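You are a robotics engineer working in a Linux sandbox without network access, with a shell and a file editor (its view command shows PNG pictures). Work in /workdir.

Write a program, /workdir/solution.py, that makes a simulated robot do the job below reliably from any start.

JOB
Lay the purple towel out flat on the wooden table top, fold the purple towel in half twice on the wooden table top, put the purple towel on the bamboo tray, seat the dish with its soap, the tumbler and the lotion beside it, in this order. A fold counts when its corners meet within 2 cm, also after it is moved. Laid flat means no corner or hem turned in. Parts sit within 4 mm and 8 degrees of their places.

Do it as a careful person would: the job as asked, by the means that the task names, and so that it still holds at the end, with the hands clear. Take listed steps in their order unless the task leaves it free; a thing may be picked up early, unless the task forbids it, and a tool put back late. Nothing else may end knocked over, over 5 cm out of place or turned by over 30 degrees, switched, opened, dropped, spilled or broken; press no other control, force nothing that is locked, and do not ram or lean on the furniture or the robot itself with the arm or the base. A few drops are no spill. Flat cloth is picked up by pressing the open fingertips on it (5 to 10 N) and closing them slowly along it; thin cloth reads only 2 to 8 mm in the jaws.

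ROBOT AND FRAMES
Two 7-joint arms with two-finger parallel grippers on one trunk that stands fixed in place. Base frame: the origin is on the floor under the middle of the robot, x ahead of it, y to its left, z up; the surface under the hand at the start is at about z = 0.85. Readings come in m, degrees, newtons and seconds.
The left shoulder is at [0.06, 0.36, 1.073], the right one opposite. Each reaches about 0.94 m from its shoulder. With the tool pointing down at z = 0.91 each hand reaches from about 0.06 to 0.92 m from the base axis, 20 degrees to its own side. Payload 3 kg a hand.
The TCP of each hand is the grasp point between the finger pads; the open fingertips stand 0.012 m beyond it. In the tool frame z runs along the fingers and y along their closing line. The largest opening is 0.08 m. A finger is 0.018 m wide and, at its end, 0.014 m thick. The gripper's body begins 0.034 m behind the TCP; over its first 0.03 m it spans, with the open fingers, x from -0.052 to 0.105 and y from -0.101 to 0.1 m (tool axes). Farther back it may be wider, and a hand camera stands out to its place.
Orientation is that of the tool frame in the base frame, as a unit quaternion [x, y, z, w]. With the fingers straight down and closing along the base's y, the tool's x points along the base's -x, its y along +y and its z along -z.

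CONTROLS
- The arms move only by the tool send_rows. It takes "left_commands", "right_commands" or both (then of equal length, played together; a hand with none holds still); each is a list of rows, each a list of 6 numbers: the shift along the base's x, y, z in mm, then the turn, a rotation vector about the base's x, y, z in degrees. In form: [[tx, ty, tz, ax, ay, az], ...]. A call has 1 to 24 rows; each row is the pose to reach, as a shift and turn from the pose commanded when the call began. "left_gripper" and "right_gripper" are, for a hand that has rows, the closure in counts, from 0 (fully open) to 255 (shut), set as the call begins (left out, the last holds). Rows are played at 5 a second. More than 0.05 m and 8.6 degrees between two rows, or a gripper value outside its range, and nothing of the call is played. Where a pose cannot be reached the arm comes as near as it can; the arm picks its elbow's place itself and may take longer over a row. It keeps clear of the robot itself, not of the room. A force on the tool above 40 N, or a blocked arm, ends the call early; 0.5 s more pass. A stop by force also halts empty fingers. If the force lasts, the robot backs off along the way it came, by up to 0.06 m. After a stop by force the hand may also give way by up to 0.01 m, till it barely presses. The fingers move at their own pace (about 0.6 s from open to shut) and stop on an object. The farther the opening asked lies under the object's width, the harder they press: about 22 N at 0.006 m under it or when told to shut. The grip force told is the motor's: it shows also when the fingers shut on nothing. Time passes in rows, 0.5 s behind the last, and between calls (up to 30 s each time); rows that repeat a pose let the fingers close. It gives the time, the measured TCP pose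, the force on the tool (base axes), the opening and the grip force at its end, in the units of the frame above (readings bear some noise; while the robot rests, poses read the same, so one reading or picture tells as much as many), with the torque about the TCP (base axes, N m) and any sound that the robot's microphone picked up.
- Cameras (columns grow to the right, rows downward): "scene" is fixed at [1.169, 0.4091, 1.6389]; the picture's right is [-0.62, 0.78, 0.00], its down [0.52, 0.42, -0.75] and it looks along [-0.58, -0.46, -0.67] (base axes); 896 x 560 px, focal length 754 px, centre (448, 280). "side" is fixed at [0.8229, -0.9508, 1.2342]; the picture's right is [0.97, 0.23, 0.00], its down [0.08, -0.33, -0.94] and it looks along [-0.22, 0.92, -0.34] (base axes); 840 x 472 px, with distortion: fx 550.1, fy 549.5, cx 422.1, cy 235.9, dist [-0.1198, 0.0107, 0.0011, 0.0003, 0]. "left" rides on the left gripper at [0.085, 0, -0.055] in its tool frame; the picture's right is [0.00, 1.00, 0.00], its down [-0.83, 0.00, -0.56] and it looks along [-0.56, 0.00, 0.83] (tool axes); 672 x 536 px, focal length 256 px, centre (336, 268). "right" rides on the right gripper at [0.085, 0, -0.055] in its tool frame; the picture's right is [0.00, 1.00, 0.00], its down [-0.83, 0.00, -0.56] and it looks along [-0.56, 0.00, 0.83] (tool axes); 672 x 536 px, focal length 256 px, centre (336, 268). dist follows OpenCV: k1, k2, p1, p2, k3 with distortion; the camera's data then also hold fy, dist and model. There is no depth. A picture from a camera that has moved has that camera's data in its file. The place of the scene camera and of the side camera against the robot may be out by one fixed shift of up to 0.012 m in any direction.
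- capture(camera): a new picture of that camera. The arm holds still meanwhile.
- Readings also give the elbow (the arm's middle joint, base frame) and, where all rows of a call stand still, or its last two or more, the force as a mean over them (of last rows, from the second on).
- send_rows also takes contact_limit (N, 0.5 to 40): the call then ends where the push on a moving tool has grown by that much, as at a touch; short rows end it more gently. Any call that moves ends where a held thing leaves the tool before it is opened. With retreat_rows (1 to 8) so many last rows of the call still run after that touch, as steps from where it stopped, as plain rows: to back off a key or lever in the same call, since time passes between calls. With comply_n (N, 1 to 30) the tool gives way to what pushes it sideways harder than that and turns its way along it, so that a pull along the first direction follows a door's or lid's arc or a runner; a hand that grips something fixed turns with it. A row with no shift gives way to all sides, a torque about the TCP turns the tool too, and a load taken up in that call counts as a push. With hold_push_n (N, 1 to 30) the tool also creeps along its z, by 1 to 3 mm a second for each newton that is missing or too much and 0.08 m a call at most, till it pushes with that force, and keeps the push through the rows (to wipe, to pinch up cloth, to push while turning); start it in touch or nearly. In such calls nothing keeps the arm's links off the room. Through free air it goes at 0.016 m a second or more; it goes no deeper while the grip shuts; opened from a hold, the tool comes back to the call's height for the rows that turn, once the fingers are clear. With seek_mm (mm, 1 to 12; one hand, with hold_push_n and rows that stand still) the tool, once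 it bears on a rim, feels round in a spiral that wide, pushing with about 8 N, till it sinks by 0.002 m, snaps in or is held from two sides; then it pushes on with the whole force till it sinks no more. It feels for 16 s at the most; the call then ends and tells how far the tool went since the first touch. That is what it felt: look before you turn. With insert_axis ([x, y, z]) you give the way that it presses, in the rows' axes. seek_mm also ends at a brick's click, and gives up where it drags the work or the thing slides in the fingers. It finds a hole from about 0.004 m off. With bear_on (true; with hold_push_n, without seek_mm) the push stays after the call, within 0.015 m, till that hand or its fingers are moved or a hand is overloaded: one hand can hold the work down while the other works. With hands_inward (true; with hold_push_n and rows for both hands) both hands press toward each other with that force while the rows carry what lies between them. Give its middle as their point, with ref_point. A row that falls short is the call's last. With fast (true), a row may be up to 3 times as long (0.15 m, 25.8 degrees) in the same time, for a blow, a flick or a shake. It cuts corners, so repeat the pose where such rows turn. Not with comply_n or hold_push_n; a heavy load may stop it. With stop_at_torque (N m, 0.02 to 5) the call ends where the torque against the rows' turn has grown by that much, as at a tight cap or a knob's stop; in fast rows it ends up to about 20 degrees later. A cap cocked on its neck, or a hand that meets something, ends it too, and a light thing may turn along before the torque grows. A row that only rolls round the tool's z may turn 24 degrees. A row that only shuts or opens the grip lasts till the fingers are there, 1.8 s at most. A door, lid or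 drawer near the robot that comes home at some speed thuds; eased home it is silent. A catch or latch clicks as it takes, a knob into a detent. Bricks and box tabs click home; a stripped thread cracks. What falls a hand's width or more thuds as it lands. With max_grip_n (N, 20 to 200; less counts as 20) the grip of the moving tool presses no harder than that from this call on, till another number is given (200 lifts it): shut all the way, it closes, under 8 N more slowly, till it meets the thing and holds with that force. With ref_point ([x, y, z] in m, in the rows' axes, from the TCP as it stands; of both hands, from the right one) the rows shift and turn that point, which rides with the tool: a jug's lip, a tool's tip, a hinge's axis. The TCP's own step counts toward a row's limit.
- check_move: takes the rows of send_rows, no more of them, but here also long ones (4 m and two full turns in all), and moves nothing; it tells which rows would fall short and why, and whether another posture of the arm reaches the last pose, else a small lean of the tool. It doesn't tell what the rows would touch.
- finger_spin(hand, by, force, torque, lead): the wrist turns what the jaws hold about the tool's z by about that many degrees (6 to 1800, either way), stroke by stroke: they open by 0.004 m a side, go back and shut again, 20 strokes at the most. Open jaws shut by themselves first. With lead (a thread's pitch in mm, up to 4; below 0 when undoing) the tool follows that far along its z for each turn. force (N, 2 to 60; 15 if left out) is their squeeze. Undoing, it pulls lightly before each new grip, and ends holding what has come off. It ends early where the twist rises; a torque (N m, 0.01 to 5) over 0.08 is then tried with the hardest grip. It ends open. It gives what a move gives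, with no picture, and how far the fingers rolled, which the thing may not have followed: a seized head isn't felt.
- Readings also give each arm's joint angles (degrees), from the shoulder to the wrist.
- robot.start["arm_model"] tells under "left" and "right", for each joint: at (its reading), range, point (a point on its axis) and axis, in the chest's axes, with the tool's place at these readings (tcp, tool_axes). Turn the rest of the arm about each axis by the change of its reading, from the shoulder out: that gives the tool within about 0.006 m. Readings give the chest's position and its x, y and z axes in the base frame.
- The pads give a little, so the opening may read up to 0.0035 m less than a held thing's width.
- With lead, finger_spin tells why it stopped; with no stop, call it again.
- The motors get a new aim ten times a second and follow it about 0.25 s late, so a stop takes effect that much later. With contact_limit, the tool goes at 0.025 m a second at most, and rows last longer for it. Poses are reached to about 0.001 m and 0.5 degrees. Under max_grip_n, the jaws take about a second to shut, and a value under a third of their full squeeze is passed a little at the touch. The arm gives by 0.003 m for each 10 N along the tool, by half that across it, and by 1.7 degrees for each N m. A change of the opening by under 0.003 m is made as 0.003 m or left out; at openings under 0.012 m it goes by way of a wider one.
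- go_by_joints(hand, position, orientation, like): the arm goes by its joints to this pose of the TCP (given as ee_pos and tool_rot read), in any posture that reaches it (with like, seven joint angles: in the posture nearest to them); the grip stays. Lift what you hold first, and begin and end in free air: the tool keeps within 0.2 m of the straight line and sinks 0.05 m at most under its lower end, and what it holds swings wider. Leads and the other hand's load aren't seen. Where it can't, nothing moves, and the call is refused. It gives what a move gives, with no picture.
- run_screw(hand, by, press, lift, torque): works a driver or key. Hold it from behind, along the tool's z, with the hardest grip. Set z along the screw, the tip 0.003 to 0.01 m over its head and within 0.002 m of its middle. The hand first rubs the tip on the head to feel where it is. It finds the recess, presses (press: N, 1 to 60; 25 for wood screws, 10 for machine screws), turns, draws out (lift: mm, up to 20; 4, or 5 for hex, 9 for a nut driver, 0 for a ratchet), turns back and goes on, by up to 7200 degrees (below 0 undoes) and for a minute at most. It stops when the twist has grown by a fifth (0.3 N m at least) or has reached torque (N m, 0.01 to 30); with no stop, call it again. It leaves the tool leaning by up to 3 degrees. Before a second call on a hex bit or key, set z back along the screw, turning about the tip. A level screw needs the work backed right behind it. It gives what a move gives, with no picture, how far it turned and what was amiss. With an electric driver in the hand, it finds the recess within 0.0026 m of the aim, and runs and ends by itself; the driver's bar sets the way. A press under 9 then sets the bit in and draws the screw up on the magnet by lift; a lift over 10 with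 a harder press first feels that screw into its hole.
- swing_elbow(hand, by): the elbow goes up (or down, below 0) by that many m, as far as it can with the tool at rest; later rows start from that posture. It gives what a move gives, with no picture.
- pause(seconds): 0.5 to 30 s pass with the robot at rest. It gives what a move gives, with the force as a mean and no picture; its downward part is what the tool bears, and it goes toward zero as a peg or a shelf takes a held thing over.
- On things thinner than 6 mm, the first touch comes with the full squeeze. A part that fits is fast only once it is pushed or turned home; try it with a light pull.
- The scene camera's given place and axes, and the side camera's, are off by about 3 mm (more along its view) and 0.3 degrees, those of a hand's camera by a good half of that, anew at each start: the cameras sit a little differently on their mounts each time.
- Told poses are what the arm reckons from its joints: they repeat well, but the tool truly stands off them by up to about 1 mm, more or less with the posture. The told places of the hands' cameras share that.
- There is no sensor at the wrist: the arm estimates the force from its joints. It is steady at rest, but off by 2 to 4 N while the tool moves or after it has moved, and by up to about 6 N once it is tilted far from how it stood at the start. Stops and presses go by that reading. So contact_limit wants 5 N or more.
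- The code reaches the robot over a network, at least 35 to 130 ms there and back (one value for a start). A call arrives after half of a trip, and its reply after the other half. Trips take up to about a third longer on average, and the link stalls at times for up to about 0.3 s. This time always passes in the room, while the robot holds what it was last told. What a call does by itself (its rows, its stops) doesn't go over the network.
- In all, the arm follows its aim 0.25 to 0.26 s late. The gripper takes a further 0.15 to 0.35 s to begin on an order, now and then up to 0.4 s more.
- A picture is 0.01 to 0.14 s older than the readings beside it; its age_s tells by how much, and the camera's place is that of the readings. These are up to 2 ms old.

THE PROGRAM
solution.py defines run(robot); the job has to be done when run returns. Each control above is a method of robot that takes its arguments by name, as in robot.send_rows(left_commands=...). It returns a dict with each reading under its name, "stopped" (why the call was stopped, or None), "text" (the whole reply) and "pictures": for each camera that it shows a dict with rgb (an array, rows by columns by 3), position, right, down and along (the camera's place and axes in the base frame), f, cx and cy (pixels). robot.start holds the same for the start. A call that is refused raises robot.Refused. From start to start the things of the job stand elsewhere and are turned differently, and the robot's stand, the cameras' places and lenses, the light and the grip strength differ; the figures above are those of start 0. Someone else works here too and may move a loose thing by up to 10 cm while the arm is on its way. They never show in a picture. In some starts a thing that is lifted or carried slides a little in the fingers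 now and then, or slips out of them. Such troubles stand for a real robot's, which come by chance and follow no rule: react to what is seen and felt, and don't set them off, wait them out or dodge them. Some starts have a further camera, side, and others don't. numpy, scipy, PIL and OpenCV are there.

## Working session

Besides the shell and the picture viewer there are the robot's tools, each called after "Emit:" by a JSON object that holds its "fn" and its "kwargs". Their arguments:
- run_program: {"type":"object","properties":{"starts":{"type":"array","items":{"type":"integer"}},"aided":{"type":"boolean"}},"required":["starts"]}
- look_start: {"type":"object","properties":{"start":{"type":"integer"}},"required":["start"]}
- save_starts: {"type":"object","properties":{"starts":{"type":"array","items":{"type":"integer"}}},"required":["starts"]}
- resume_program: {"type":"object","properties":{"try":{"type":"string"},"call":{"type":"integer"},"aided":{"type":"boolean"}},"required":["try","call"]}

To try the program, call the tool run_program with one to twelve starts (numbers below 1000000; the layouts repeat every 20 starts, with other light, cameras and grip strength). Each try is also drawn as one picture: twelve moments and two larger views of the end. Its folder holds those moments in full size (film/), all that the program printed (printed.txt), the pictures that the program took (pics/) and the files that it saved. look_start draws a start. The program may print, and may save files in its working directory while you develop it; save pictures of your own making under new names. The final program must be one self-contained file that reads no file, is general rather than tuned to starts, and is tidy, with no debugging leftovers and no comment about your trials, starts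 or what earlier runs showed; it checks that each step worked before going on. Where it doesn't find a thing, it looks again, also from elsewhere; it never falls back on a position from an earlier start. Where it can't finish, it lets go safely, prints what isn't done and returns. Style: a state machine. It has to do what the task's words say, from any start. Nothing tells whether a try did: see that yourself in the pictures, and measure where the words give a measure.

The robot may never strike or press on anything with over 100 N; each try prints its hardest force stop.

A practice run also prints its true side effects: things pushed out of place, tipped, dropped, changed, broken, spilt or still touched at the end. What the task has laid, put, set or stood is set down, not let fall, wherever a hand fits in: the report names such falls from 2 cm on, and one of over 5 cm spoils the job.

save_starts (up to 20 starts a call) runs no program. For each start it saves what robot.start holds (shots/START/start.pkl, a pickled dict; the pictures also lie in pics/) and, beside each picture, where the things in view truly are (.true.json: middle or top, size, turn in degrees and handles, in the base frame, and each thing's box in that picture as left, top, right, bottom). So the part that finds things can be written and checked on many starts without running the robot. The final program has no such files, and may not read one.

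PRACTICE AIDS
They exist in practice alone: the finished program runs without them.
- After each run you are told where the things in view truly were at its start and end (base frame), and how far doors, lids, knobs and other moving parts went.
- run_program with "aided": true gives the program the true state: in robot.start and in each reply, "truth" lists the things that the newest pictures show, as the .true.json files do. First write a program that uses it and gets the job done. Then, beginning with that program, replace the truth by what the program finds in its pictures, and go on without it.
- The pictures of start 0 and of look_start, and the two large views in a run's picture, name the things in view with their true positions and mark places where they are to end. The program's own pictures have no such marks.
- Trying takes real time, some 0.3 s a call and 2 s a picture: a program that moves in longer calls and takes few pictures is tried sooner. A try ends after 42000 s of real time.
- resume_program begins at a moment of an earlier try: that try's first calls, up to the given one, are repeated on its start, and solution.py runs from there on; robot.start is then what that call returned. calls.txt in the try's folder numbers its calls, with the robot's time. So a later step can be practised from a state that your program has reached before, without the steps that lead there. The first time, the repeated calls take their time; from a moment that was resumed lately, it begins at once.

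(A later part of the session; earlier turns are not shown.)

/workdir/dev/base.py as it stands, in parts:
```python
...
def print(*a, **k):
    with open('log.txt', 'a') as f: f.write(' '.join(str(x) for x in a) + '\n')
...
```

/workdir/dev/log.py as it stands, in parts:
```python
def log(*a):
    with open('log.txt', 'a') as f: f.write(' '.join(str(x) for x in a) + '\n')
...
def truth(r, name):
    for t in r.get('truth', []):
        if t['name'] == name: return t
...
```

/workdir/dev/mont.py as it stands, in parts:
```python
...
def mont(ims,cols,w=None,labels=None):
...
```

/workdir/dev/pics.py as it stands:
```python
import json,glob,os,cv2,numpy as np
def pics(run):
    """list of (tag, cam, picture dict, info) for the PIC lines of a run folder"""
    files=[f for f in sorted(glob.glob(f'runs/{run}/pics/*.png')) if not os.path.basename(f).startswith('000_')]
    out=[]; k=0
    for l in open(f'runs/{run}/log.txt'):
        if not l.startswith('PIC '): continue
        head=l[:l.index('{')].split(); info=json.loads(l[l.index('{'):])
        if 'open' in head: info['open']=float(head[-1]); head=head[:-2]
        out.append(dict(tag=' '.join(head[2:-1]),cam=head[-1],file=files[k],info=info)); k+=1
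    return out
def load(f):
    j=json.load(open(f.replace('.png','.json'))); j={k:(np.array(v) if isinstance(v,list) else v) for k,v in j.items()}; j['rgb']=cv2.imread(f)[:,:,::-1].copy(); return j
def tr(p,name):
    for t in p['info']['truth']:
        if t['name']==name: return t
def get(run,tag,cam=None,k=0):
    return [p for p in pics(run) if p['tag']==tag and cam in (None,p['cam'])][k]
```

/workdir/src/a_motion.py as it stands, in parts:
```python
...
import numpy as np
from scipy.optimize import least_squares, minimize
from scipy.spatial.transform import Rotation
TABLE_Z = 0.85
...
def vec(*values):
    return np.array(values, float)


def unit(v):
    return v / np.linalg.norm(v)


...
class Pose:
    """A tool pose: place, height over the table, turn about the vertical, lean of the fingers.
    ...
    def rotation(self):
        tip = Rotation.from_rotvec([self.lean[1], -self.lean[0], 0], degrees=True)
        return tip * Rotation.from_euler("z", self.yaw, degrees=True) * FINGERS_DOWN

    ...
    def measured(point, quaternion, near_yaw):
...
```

View /workdir/pics/m.png

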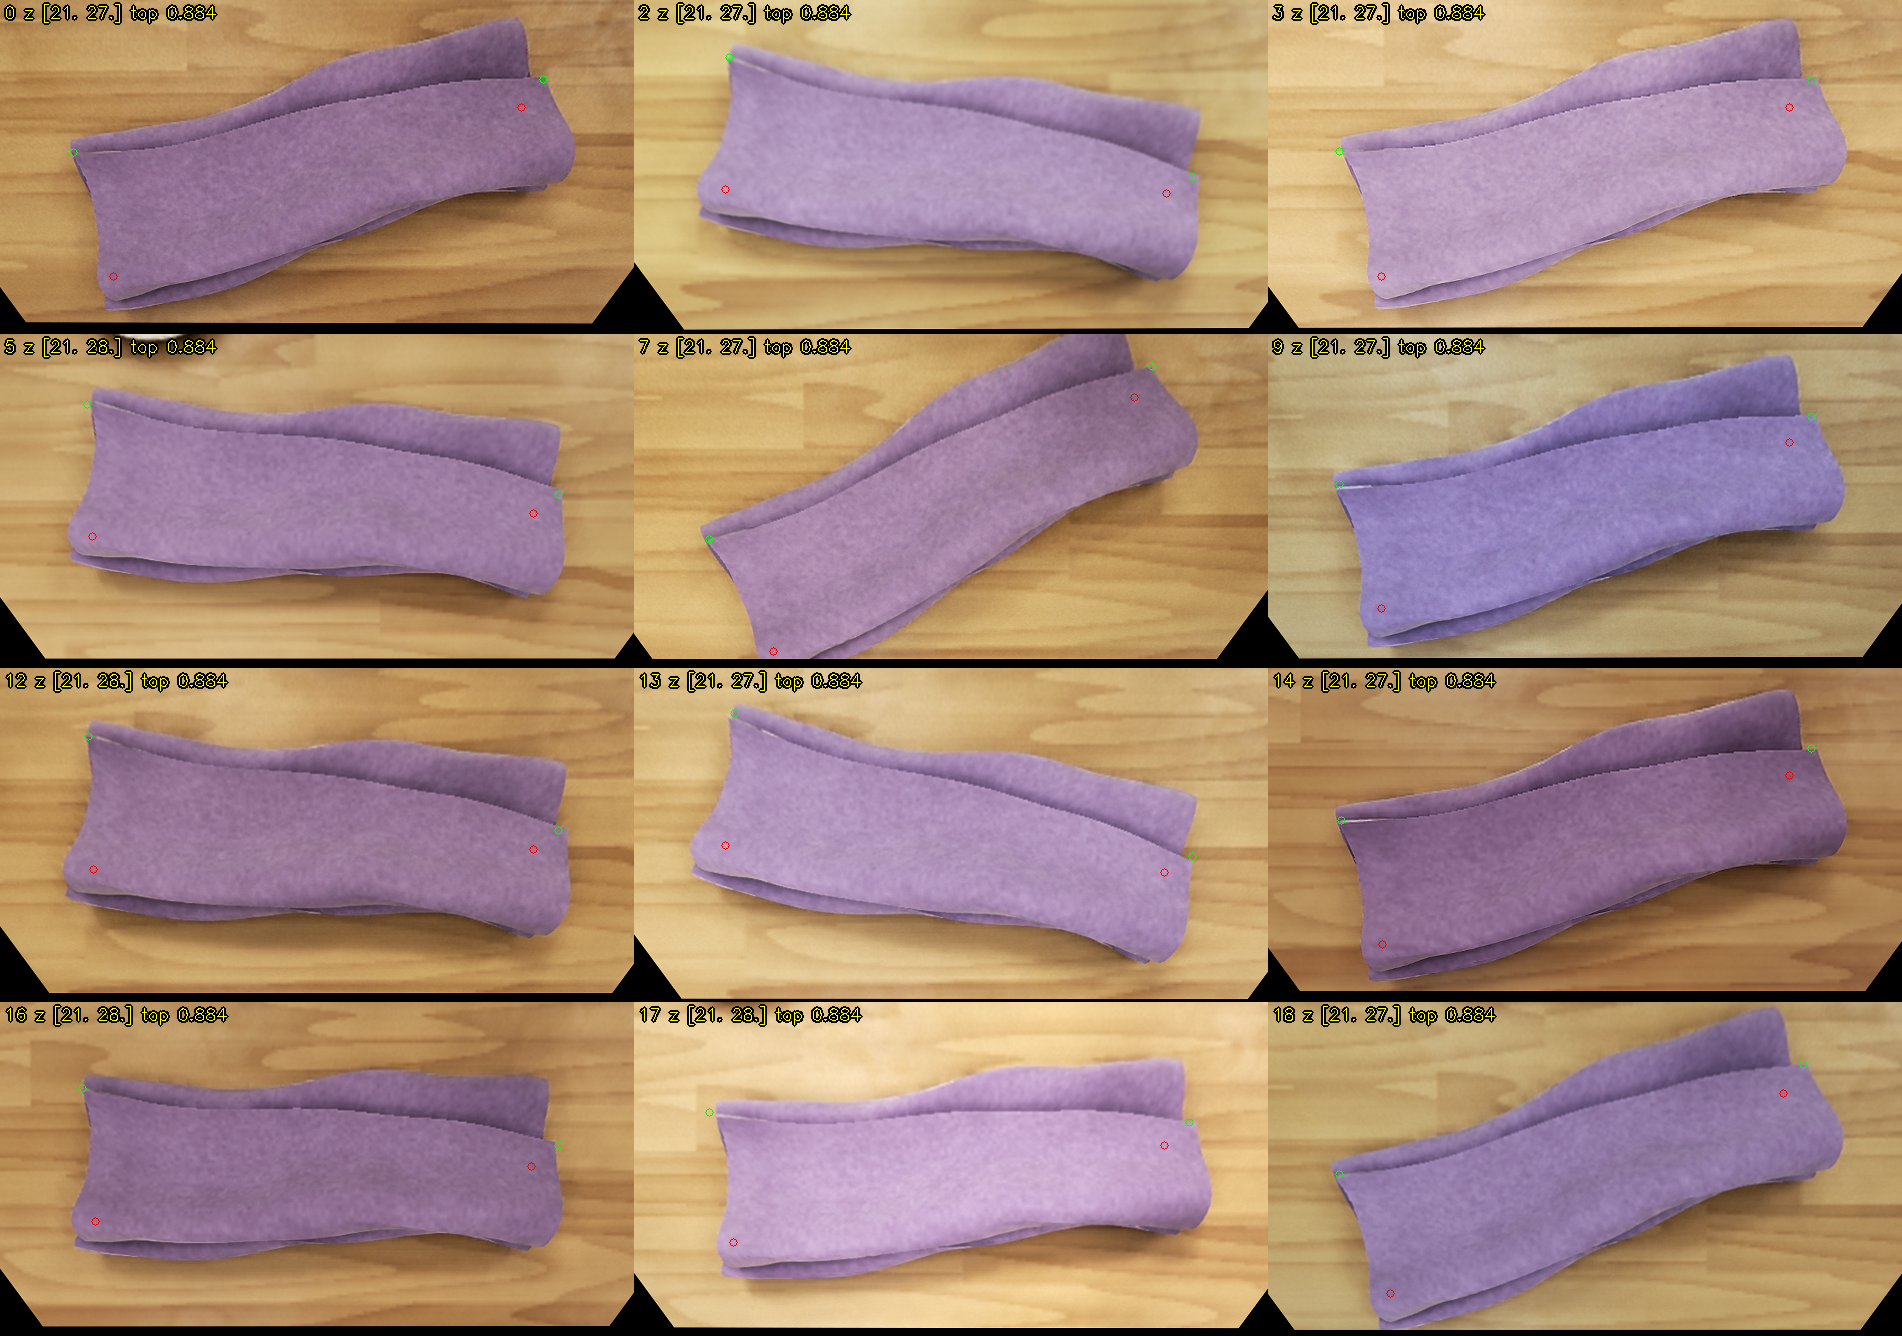

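```bash
cd /workdir; cat dev/q3.py; python - <<'E'
import sys; sys.path.insert(0,'dev')
from pics import *; from mont import mont; from rect import *
ims=[];lab=[]
for s in [0,18]:
    P=pics(f'021_start{s}'); print([(p['tag'],p['cam'][0]) for p in P])
    for tag,cam in [('FLAT','left'),('FLAT','right'),('FOLD1','right'),('T0','left'),('FOLD2','right'),('TRAY','right')]:
        try: p=get(f'021_start{s}',tag,cam)
        except: continue
        ims.append(p['file']); lab.append(f'{s} {tag} {cam}')
cv2.imwrite('pics/m.png',mont(ims,4,500,lab))
E
```

```text
def run(robot):
    A, k, e, ty, yc = flat(robot); y2 = ty + 0.235; C = TC(A)
    # fold 1
    op = [0.055, 0.065, 0.075][k % 3]; d1 = [0.006, 0.008][k // 3 % 2]
    ml, mr = (C[2] + C[3])[:2] / 2, (C[0] + C[1])[:2] / 2; u = unit(ml - mr); n = left_of(u); a = bearing(u) - 90
    pinch(A, {LEFT: Pose(ml - u * 0.023 + n * d1, 0.004, a - 90), RIGHT: Pose(mr + u * 0.023 + n * d1, 0.004, a + 90)}, op, 7, tag='F1'); w = half(A); h = 0.17 - op / 2
    A.move(A.raised(BOTH, 0.12), pair(e + 0.12, yc, w, 0.21), pair(e - 0.05, yc, w, 0.21), step=0.035)
    A.move(pair(e - 0.05, yc, w, h), step=0.025, dwell=1); cap(A, 'HANG1', RIGHT); C = TC(A); log('HANG1', op, d1, jaw(A, BOTH), 'dz', mm([C[3, 2] - C[2, 2], C[0, 2] - C[1, 2]]))
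    A.move(pair(e + 0.06, yc, w, h - 0.01), pair(e + 0.24 - op / 2, yc, w, 0.022), step=0.02)
    A.stay(BOTH, jaws=0.06); A.move(A.raised(BOTH, 0.07, (0.01, 0)))
    A.move(pair(e + 0.125, yc, 0.1, 0.16), jaws=0.08); t = cap(A, 'FOLD1', LEFT, RIGHT); C = TC(A)
    log('ERR1', mm(C[3] - C[2]), mm(C[0] - C[1]), 'at', mm(C[2] - [e, yc, TABLE_Z]), t['top_z'])
    turn(A, e, ty, yc); t = cap(A, 'TURNED', LEFT, RIGHT); C = TC(A)
    far, near = (C[0] + C[1])[:2] / 2, (C[2] + C[3])[:2] / 2; n = unit(far - near); u = left_of(n); a = bearing(n)
    log('ERRT', mm(C[3] - C[2]), mm(C[0] - C[1]), 'angle %.1f' % a)
    # fold 2
    op, d2, tip = 0.06, 0.0, 8; gap = [0.028, 0.022][k // 6]
    for i in range(3):
        C = TC(A); g = C.mean(0)[:2] - n * d2; g = g + u * (max((C[[0, 3], :2] @ u).mean(), (C[[1, 2], :2] @ u).mean()) - g @ u)
        G = {LEFT: Pose(g + u * 0.143, 0.009, a - 90, -u * tip), RIGHT: Pose(g + u * 0.018, 0.009, a + 90, u * tip)}
        A.move({h: p.at(0.06) for h, p in G.items()}, jaws=op); A.move({h: p.moved(up=FINGERTIP) for h, p in G.items()})
        A.stay(G, 4, hold_push_n=9); A.stay(G, 3, hold_push_n=9, jaws=gap); A.try_move(A.raised(G, 0.005)); A.stay(G, 4, jaws=0); A.try_move(A.raised(G, 0.004), jaws=0)
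        cap(A, 'SHUT2', RIGHT); C = TC(A); log('SHUT2', gap, jaw(A, BOTH), mm(C[3] - C[2]), mm(C[0] - C[1]))
        if min(A.opening(h) for h in BOTH) > 0.0062: break
        unpinch(A, BOTH, op); cap(A, 'UNP', LEFT); op += 0.005
    w = half(A)
    A.move(A.raised(BOTH, 0.1), pair(e + 0.14, y2, w, 0.18, tip), pair(e - 0.06, y2, w, 0.18, tip), step=0.03)
    A.move(pair(e - 0.06, y2, w, 0.105, tip), step=0.02, dwell=1); cap(A, 'HANG2', RIGHT); C = TC(A); log('HANG2', jaw(A, BOTH), mm(C[3] - C[2]), mm(C[0] - C[1]), mm(C[:, 2] - TABLE_Z))
    A.move(pair(e + 0.05, y2, w, 0.095, tip), pair(e + 0.14, y2, w, 0.045, tip), pair(e + 0.19, y2, w, 0.032, tip), step=0.02)
    A.stay(BOTH, jaws=0.075); A.move(A.raised(BOTH, 0.07, (0.01, 0)))
    A.move(pair(e + 0.12, y2, 0.085, 0.15), jaws=0.08); t = cap(A, 'FOLD2', LEFT, RIGHT); C = TC(A)
    log('ERR2', mm(C[1:] - C[0]), spread(C), 'centre', mm(np.array(t['centre']) - [e, y2, TABLE_Z]), t['top_z'])
    # transfer
    bay = np.array(truth(robot.start, 'bamboo guest tray')['centre'][:2]) + [0, 0.0535]
    A.move({LEFT: Pose(vec(e + 0.15, y2 + 0.26), 0.15, -90)})
    var = k % 2; d = 0.1; off = -0.0
    c = C.mean(0)[:2]; n, u = vec(1, 0), vec(0, 1); yaw = 90
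    if var:
        g = c + n * 0.085 + u * 0.085
        A.move({RIGHT: Pose(g, 0.08, 90)}); A.move({RIGHT: Pose(g, 0.036, 90)}); A.stay([RIGHT], 4, hold_push_n=5); z = A.pose[RIGHT].height
        A.try_move({RIGHT: Pose(vec(e + 0.15, ty + 0.245), z, 55)}, {RIGHT: Pose(vec(e + 0.19, ty + 0.21), z, 18)}, step=0.015, hold_push_n=5)
        A.move(A.raised([RIGHT], 0.1)); cap(A, 'SWUNG', RIGHT); C = TC(A); n = heading(-70); u = left_of(n); D = C - C[0]; log('  SWUNG', mm(np.c_[D[1:, :2] @ n, D[1:, :2] @ u])); yaw = 20; c = C.mean(0)[:2]
    g = c + n * d + u * 0.08
    A.move({RIGHT: within_reach(RIGHT, Pose(g, 0.1, yaw))})
    pinch(A, {RIGHT: within_reach(RIGHT, Pose(g, 0.022, yaw))}, 0.08, 10, 'T %d' % var); cap(A, 'TP', RIGHT); C1 = TC(A); D = C1 - C1[0]; log('  PINCHED', jaw(A, [RIGHT]), mm(np.c_[D[1:, :2] @ n, D[1:, :2] @ u]))
    def P(y, h, x=0.0, yaw=0): return {RIGHT: within_reach(RIGHT, Pose(bay + [off + x, y], h, yaw))}
    yend = 0.08 - d + 0.03
    if var:
        A.move({RIGHT: within_reach(RIGHT, Pose(g + n * 0.03, 0.065, yaw))}, P(0.11, 0.07, -0.035, 12), P(0.05, 0.065, -0.012, 4), step=0.015)
    else:
        A.move({RIGHT: within_reach(RIGHT, Pose(g + n * 0.03, 0.15, yaw))}, step=0.02); A.move(P(0.15, 0.14), step=0.03)
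        A.move(P(0.15, 0.104), step=0.02, dwell=1); cap(A, 'HANG3', RIGHT); C1 = TC(A); log('  HANG3', jaw(A, [RIGHT]), mm(C1[:, 2] - TABLE_Z))
        A.move(P(0.085, 0.10), P(0.045, 0.065), step=0.015)
    A.try_move(P(yend - 0.015, 0.052), step=0.015); A.try_move(P(yend - 0.015, 0.04), step=0.006)
    cap(A, 'DOWN3', RIGHT); C1 = TC(A); D = C1 - C1[0]; log('  DOWN3', jaw(A, [RIGHT]), mm(np.c_[-D[1:, 1], D[1:, 0], D[1:, 2]]), mm(C1[0] - [*bay, TABLE_Z]))
    if k // 2 % 2: A.stay([RIGHT], 3, hold_push_n=4); A.stay([RIGHT], 3, hold_push_n=4, jaws=0.08)
    else: A.stay([RIGHT], jaws=0.08)
    A.move(A.raised([RIGHT], 0.06)); A.move({RIGHT: within_reach(RIGHT, Pose(bay + [0.0, 0], 0.15, 0))}); t = cap(A, 'TRAY', RIGHT, 'scene'); C = TC(A)
    D = C - C[0]; log('ERR3', var, k // 2 % 2, mm(np.c_[-D[1:, 1], D[1:, 0], D[1:, 2]]), spread(C), 'corner', mm(C.mean(0)[:2] - bay), 'centre', mm(np.array(t['centre'][:2]) - bay), t['top_z'], 't%.0f' % A.reply['time'])
[('V1', 'l'), ('V1', 'r'), ('V2', 'l'), ('V2', 'r'), ('SLID', 'l'), ('OVERHEM', 'l'), ('OVERHEM', 'r'), ('HANG0', 'l'), ('HANG0', 'r'), ('FLAT', 'l'), ('FLAT', 'r'), ('FLAT', 's'), ('HANG1', 'r'), ('FOLD1', 'l'), ('FOLD1', 'r'), ('TURNED', 'l'), ('TURNED', 'r'), ('SHUT2', 'r'), ('HANG2', 'r'), ('FOLD2', 'l'), ('FOLD2', 'r'), ('TP', 'r'), ('HANG3', 'r'), ('DOWN3', 'r'), ('TRAY', 'r'), ('TRAY', 's')]
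[('V1', 'l'), ('V1', 'r'), ('V2', 'l'), ('V2', 'r'), ('SLID', 'l'), ('OVERHEM', 'l'), ('OVERHEM', 'r'), ('HANG0', 'l'), ('HANG0', 'r'), ('FLAT', 'l'), ('FLAT', 'r'), ('FLAT', 's'), ('HANG1', 'r'), ('FOLD1', 'l'), ('FOLD1', 'r'), ('TURNED', 'l'), ('TURNED', 'r'), ('SHUT2', 'r'), ('HANG2', 'r'), ('FOLD2', 'l'), ('FOLD2', 'r'), ('SWUNG', 'r'), ('TP', 'r'), ('DOWN3', 'r'), ('TRAY', 'r'), ('TRAY', 's')]
```

View /workdir/pics/m.png

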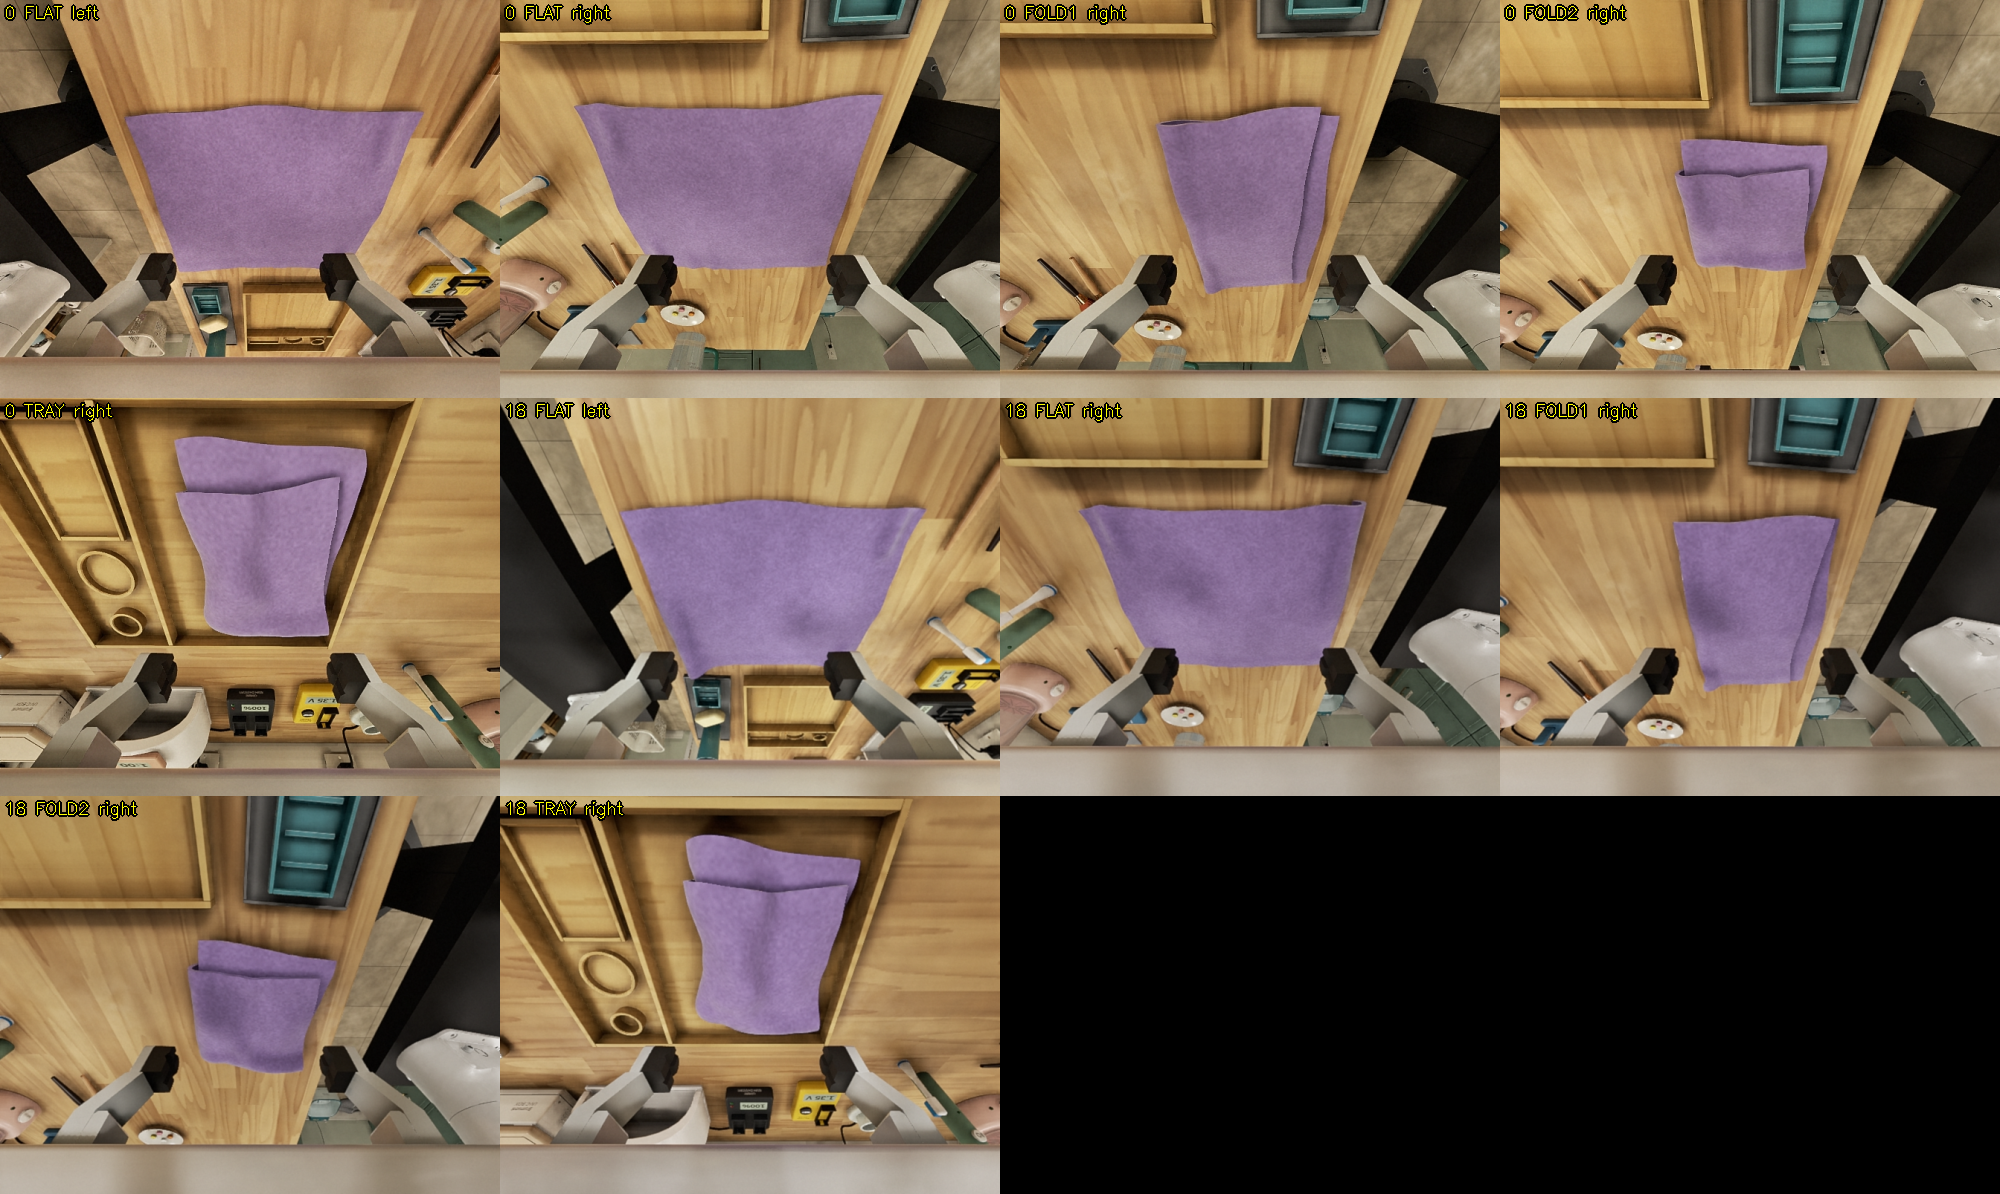

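```bash
cd /workdir; cat > src/b_view.py <<'E'


# ---------------------------------------------------------------- pictures

def lift(xy, height):
    """Points on a level at this height over the table."""
    xy = np.asarray(xy, float)
    return np.concatenate([xy, np.full((*xy.shape[:-1], 1), TABLE_Z + height)], -1)


def box(xs, ys, zs):
    return np.array([(x, y, z) for x in xs for y in ys for z in zs], float)


def ramp(values, zero, one):
    return np.clip((values - zero) / (one - zero), 0, 1)


def sample(image, pixels):
    """The image between its pixels; zero outside it."""
    places = [pixels[..., 1] - 0.5, pixels[..., 0] - 0.5]
    return ndimage.map_coordinates(image, places, order=1)


class View:
    """A picture of a hand's camera, with how much each pixel looks like each material."""

    def __init__(self, picture, hand_pose, opening, mount=np.zeros(6)):
        self.told_position = np.asarray(picture["position"], float)
        self.told_axes = np.array([picture["right"], picture["down"], picture["along"]], float)
        self.focal, self.centre = picture["f"], vec(picture["cx"], picture["cy"])
        self.remount(mount)
        self.clear = self.beside_hand(picture["rgb"].shape[:2], hand_pose, opening)
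        self.looks = self.materials(picture["rgb"])

    def remount(self, mount):
        """Corrects the told camera by a shift and a turn in its own axes."""
        self.position = self.told_position + mount[:3] @ self.told_axes
        self.axes = Rotation.from_rotvec(mount[3:]).as_matrix() @ self.told_axes

    def project(self, points):
        local = (points - self.position) @ self.axes.T
        return self.centre + self.focal * local[..., :2] / np.maximum(local[..., 2:], 1e-3)

    def at(self, material, points):
        return sample(self.looks[material], self.project(points))

    def sees(self, points):
        return sample(self.clear, self.project(points)) > 0.99

    def beside_hand(self, size, hand_pose, opening):
        parts = [box((-0.028, 0.029), (-0.1, 0.1), (-0.033, -0.05))]
        for side in (-1, 1):
            parts.append(np.vstack([
                box((-0.01, 0.011), side * (opening / 2 + vec(-0.001, 0.017)), (0.013,)),
                box((-0.01, 0.012), side * (opening / 2 + vec(-0.001, 0.036)), (-0.034,))]))
        clear = np.ones(size, np.float32)
        for part in parts:
            pixels = self.project(hand_pose.point + hand_pose.rotation.apply(part))
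            cv2.fillConvexPoly(clear, cv2.convexHull(pixels.astype(np.int32)), 0)
        return clear

    def materials(self, rgb):
        colour = np.log(cv2.GaussianBlur(rgb.astype(np.float32), (0, 0), 0.7) + 4)
        red, blue = colour[..., 0] - colour[..., 1], colour[..., 2] - colour[..., 1]
        return {"red": red, "blue": blue, "light": colour[..., 1]}
E
cat > dev/vt.py <<'E'
import sys,json,glob,pickle; sys.path.insert(0,'/workdir/dev')
from pics import *; from mont import mont
for _f in sorted(glob.glob('/workdir/src/[a-d]_*.py')): exec(compile(open(_f).read(),_f,'exec'))
def view_of(p,mount=np.zeros(6)):
    i=p['info']; pic=load(p['file']); v=View(pic,Pose.measured(i['tcp'],i['q'],0),i.get('open',0.08),mount); v.rgb=pic['rgb']; v.truth={t['name']:t for t in i['truth']}; v.hand=Pose.measured(i['tcp'],i['q'],0); return v
def start_view(s,h):
    st=pickle.load(open(f'/workdir/shots/{s}/start.pkl','rb')); v=View(st['pictures'][h],Pose.measured(st[h+'_ee_pos'],st[h+'_tool_rot'],0),0.08); v.rgb=st['pictures'][h]['rgb']; v.truth={}
    for f in glob.glob(f'/workdir/shots/{s}/pics/*.true.json'):
        j=json.load(open(f))
        for t in (j if isinstance(j,list) else j.get('things',[])): v.truth[t['name']]=t
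    return v
SHOTS=sorted(int(d.split('/')[-1]) for d in glob.glob('/workdir/shots/*'))
def mm(v): return np.round(np.array(v)*1000,1).tolist()
E
sed -i 's/^from scipy.optimize import least_squares, minimize/from scipy import ndimage\nfrom scipy.optimize import least_squares/' src/a_motion.py
python - <<'E'
exec(open('dev/vt.py').read())
S={}
def add(n,v,P,ref):
    P=np.atleast_2d(P); ok=v.sees(P)
    if ok.any(): S.setdefault(n,[]).append([np.median(v.at(k,P[ok]))-r for k,r in zip(('red','blue','light'),ref)])
refs=[]
for s in SHOTS:
    v=start_view(s,'right'); T=v.truth; L=v.looks
    w=(L['red']>.1)&(L['red']<.45)&(L['blue']<-.27)&(v.clear>0); ref=[np.median(L[k][w]) for k in ('red','blue','light')]; refs.append(ref+[w.mean()])
    c=lambda n:np.array(T[n]['centre'])
    add('soap',v,c('guest soap')+[0,0,.012],ref); add('dish',v,c('ribbed soap dish'),ref)
    add('tumbler in',v,c('teal tumbler')+[0,0,.039],ref)
    add('cap',v,c('guest lotion bottle')+[0,0,.039],ref)
    d=unit((v.position-c('guest lotion bottle'))*[1,1,0])
    add('shoulder',v,c('guest lotion bottle')+[0,0,.018]+d*.0135,ref)
    add('label',v,c('guest lotion bottle')+[0,0,-.01]+d*.015,ref)
    add('goodstray',v,c('guest goods tray')+[.035,.05,0],ref)
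    add('bay',v,c('bamboo guest tray')+[0,.05,-.007],ref)
    add('rim',v,c('bamboo guest tray')+[-.1215,.05,.013],ref)
    e=T['wooden table top']['top'][0]-.4
    add('floor',v,[[e-.02,y,.85] for y in np.linspace(-.6,-.3,9)],ref)
    v=start_view(s,'left'); add('towel',v,c('purple towel'),ref)
print('ref',np.round(np.percentile(refs,[0,50,100],axis=0),2).T.tolist())
for n,a in S.items(): print('%-10s'%n,len(a),np.round(np.percentile(a,[0,10,50,90,100],axis=0),2).T.tolist())
E
```

```text
ref [[0.15, 0.21, 0.27], [-0.48, -0.41, -0.34], [4.74, 5.02, 5.25], [0.35, 0.54, 0.61]]
soap       35 [[-0.2, -0.17, -0.15, -0.12, -0.1], [0.11, 0.15, 0.19, 0.22, 0.23], [0.23, 0.29, 0.35, 0.45, 0.47]]
dish       35 [[-0.92, -0.73, -0.67, -0.58, -0.51], [0.34, 0.37, 0.41, 0.44, 0.45], [-0.91, -0.45, -0.25, -0.07, -0.01]]
tumbler in 35 [[-1.27, -1.18, -0.59, -0.34, -0.24], [0.21, 0.31, 0.44, 0.49, 0.51], [-3.61, -3.29, -2.91, -1.93, -1.21]]
cap        35 [[-0.27, -0.22, -0.19, -0.16, -0.14], [0.31, 0.34, 0.37, 0.39, 0.41], [0.25, 0.34, 0.41, 0.52, 0.59]]
shoulder   35 [[-0.07, 0.0, 0.04, 0.09, 0.13], [0.12, 0.17, 0.2, 0.23, 0.3], [-0.5, -0.26, -0.06, 0.15, 0.24]]
label      35 [[-0.75, -0.44, -0.13, -0.08, 0.02], [0.19, 0.21, 0.26, 0.38, 0.44], [-0.77, -0.45, -0.25, -0.04, 0.07]]
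goodstray  35 [[-0.19, -0.18, -0.15, -0.12, -0.1], [0.27, 0.29, 0.34, 0.36, 0.37], [-0.61, -0.59, -0.41, -0.3, -0.29]]
bay        35 [[-0.08, -0.06, -0.05, -0.02, -0.01], [-0.11, -0.09, -0.04, 0.01, 0.03], [0.04, 0.08, 0.14, 0.25, 0.28]]
rim        35 [[-0.08, -0.07, -0.04, -0.0, 0.02], [-0.12, -0.06, -0.03, 0.02, 0.04], [-0.1, 0.02, 0.15, 0.22, 0.27]]
floor      23 [[-0.1, -0.09, -0.06, -0.02, 0.05], [0.03, 0.11, 0.17, 0.19, 0.21], [-0.54, -0.37, -0.26, -0.09, -0.03]]
towel      35 [[-0.17, -0.12, -0.03, 0.01, 0.03], [0.46, 0.54, 0.61, 0.69, 0.76], [-0.32, -0.27, -0.04, 0.09, 0.55]]
```

```bash
cd /workdir; python - <<'E'
s=open('src/b_view.py').read()
s=s[:s.index('    def materials')]+'''    def materials(self, rgb):
        """Colours are taken relative to the wood, which fills most of every picture."""
        colour = np.log(cv2.GaussianBlur(rgb.astype(np.float32), (0, 0), 0.7) + 4)
        light = colour[..., 1]
        red, blue = colour[..., 0] - light, colour[..., 2] - light
        wood = (red > 0.08) & (red < 0.5) & (blue < -0.27) & (self.clear > 0)
        if wood.mean() < 0.02:
            wood = self.clear > 0
        red, blue, light = (channel - np.median(channel[wood]) for channel in (red, blue, light))
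        pale = blue - red
        teal = ramp(red, -0.24, -0.42)
        peach = ramp(blue + red, 0.08, 0.2) * ramp(red, -0.08, -0.02) * ramp(blue, 0.06, 0.14) * ramp(blue, 0.45, 0.35)
        white = ramp(pale, 0.36, 0.48) * ramp(light, -0.1, 0.15) * ramp(blue + red, 0.36, 0.28) * (1 - teal)
        return {
            "light": light,
            "wood": ramp(pale, 0.2, 0.1) * ramp(blue, 0.18, 0.08),
            "purple": ramp(np.minimum(0.95 * blue, blue + 1.2 * red), 0.22, 0.42),
            "teal": np.maximum(teal, ramp(light, -1.6, -2.2)),
            "cream": ramp(pale, 0.12, 0.24) * ramp(pale, 0.52, 0.42) * ramp(light, -0.25, 0.0) * ramp(red, -0.03, -0.08),
            "peach": peach,
            "white": white,
            "lotion": np.maximum(peach, white)}
'''
open('src/b_view.py','w').write(s)
E
python - <<'E'
exec(open('dev/vt.py').read())
ims=[];lab=[]
for r,tag in [('010_start13','V3'),('010_start8','A guest soap'),('010_start17','D2 guest soap'),('010_start5','D teal tumbler'),('010_start0','D2 guest lotion bottle'),('010_start12','B guest lotion bottle')]:
    v=view_of(get(r,tag)); L=v.looks
    a=v.rgb[:,:,::-1].copy(); a[v.clear==0]//=2
    b=np.stack([L['teal']+L['white']+L['purple'],L['teal']*.7+L['cream']+L['white'],L['cream']+L['peach']+L['white']+L['purple']],-1); b=(np.clip(b+L['wood'][...,None]*.25,0,1)*255).astype(np.uint8)
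    ims+=[a,b]; lab+=[r+tag,'']
cv2.imwrite('pics/m.png',mont(ims,4,500,lab))
E
```

```text
(no output)
```

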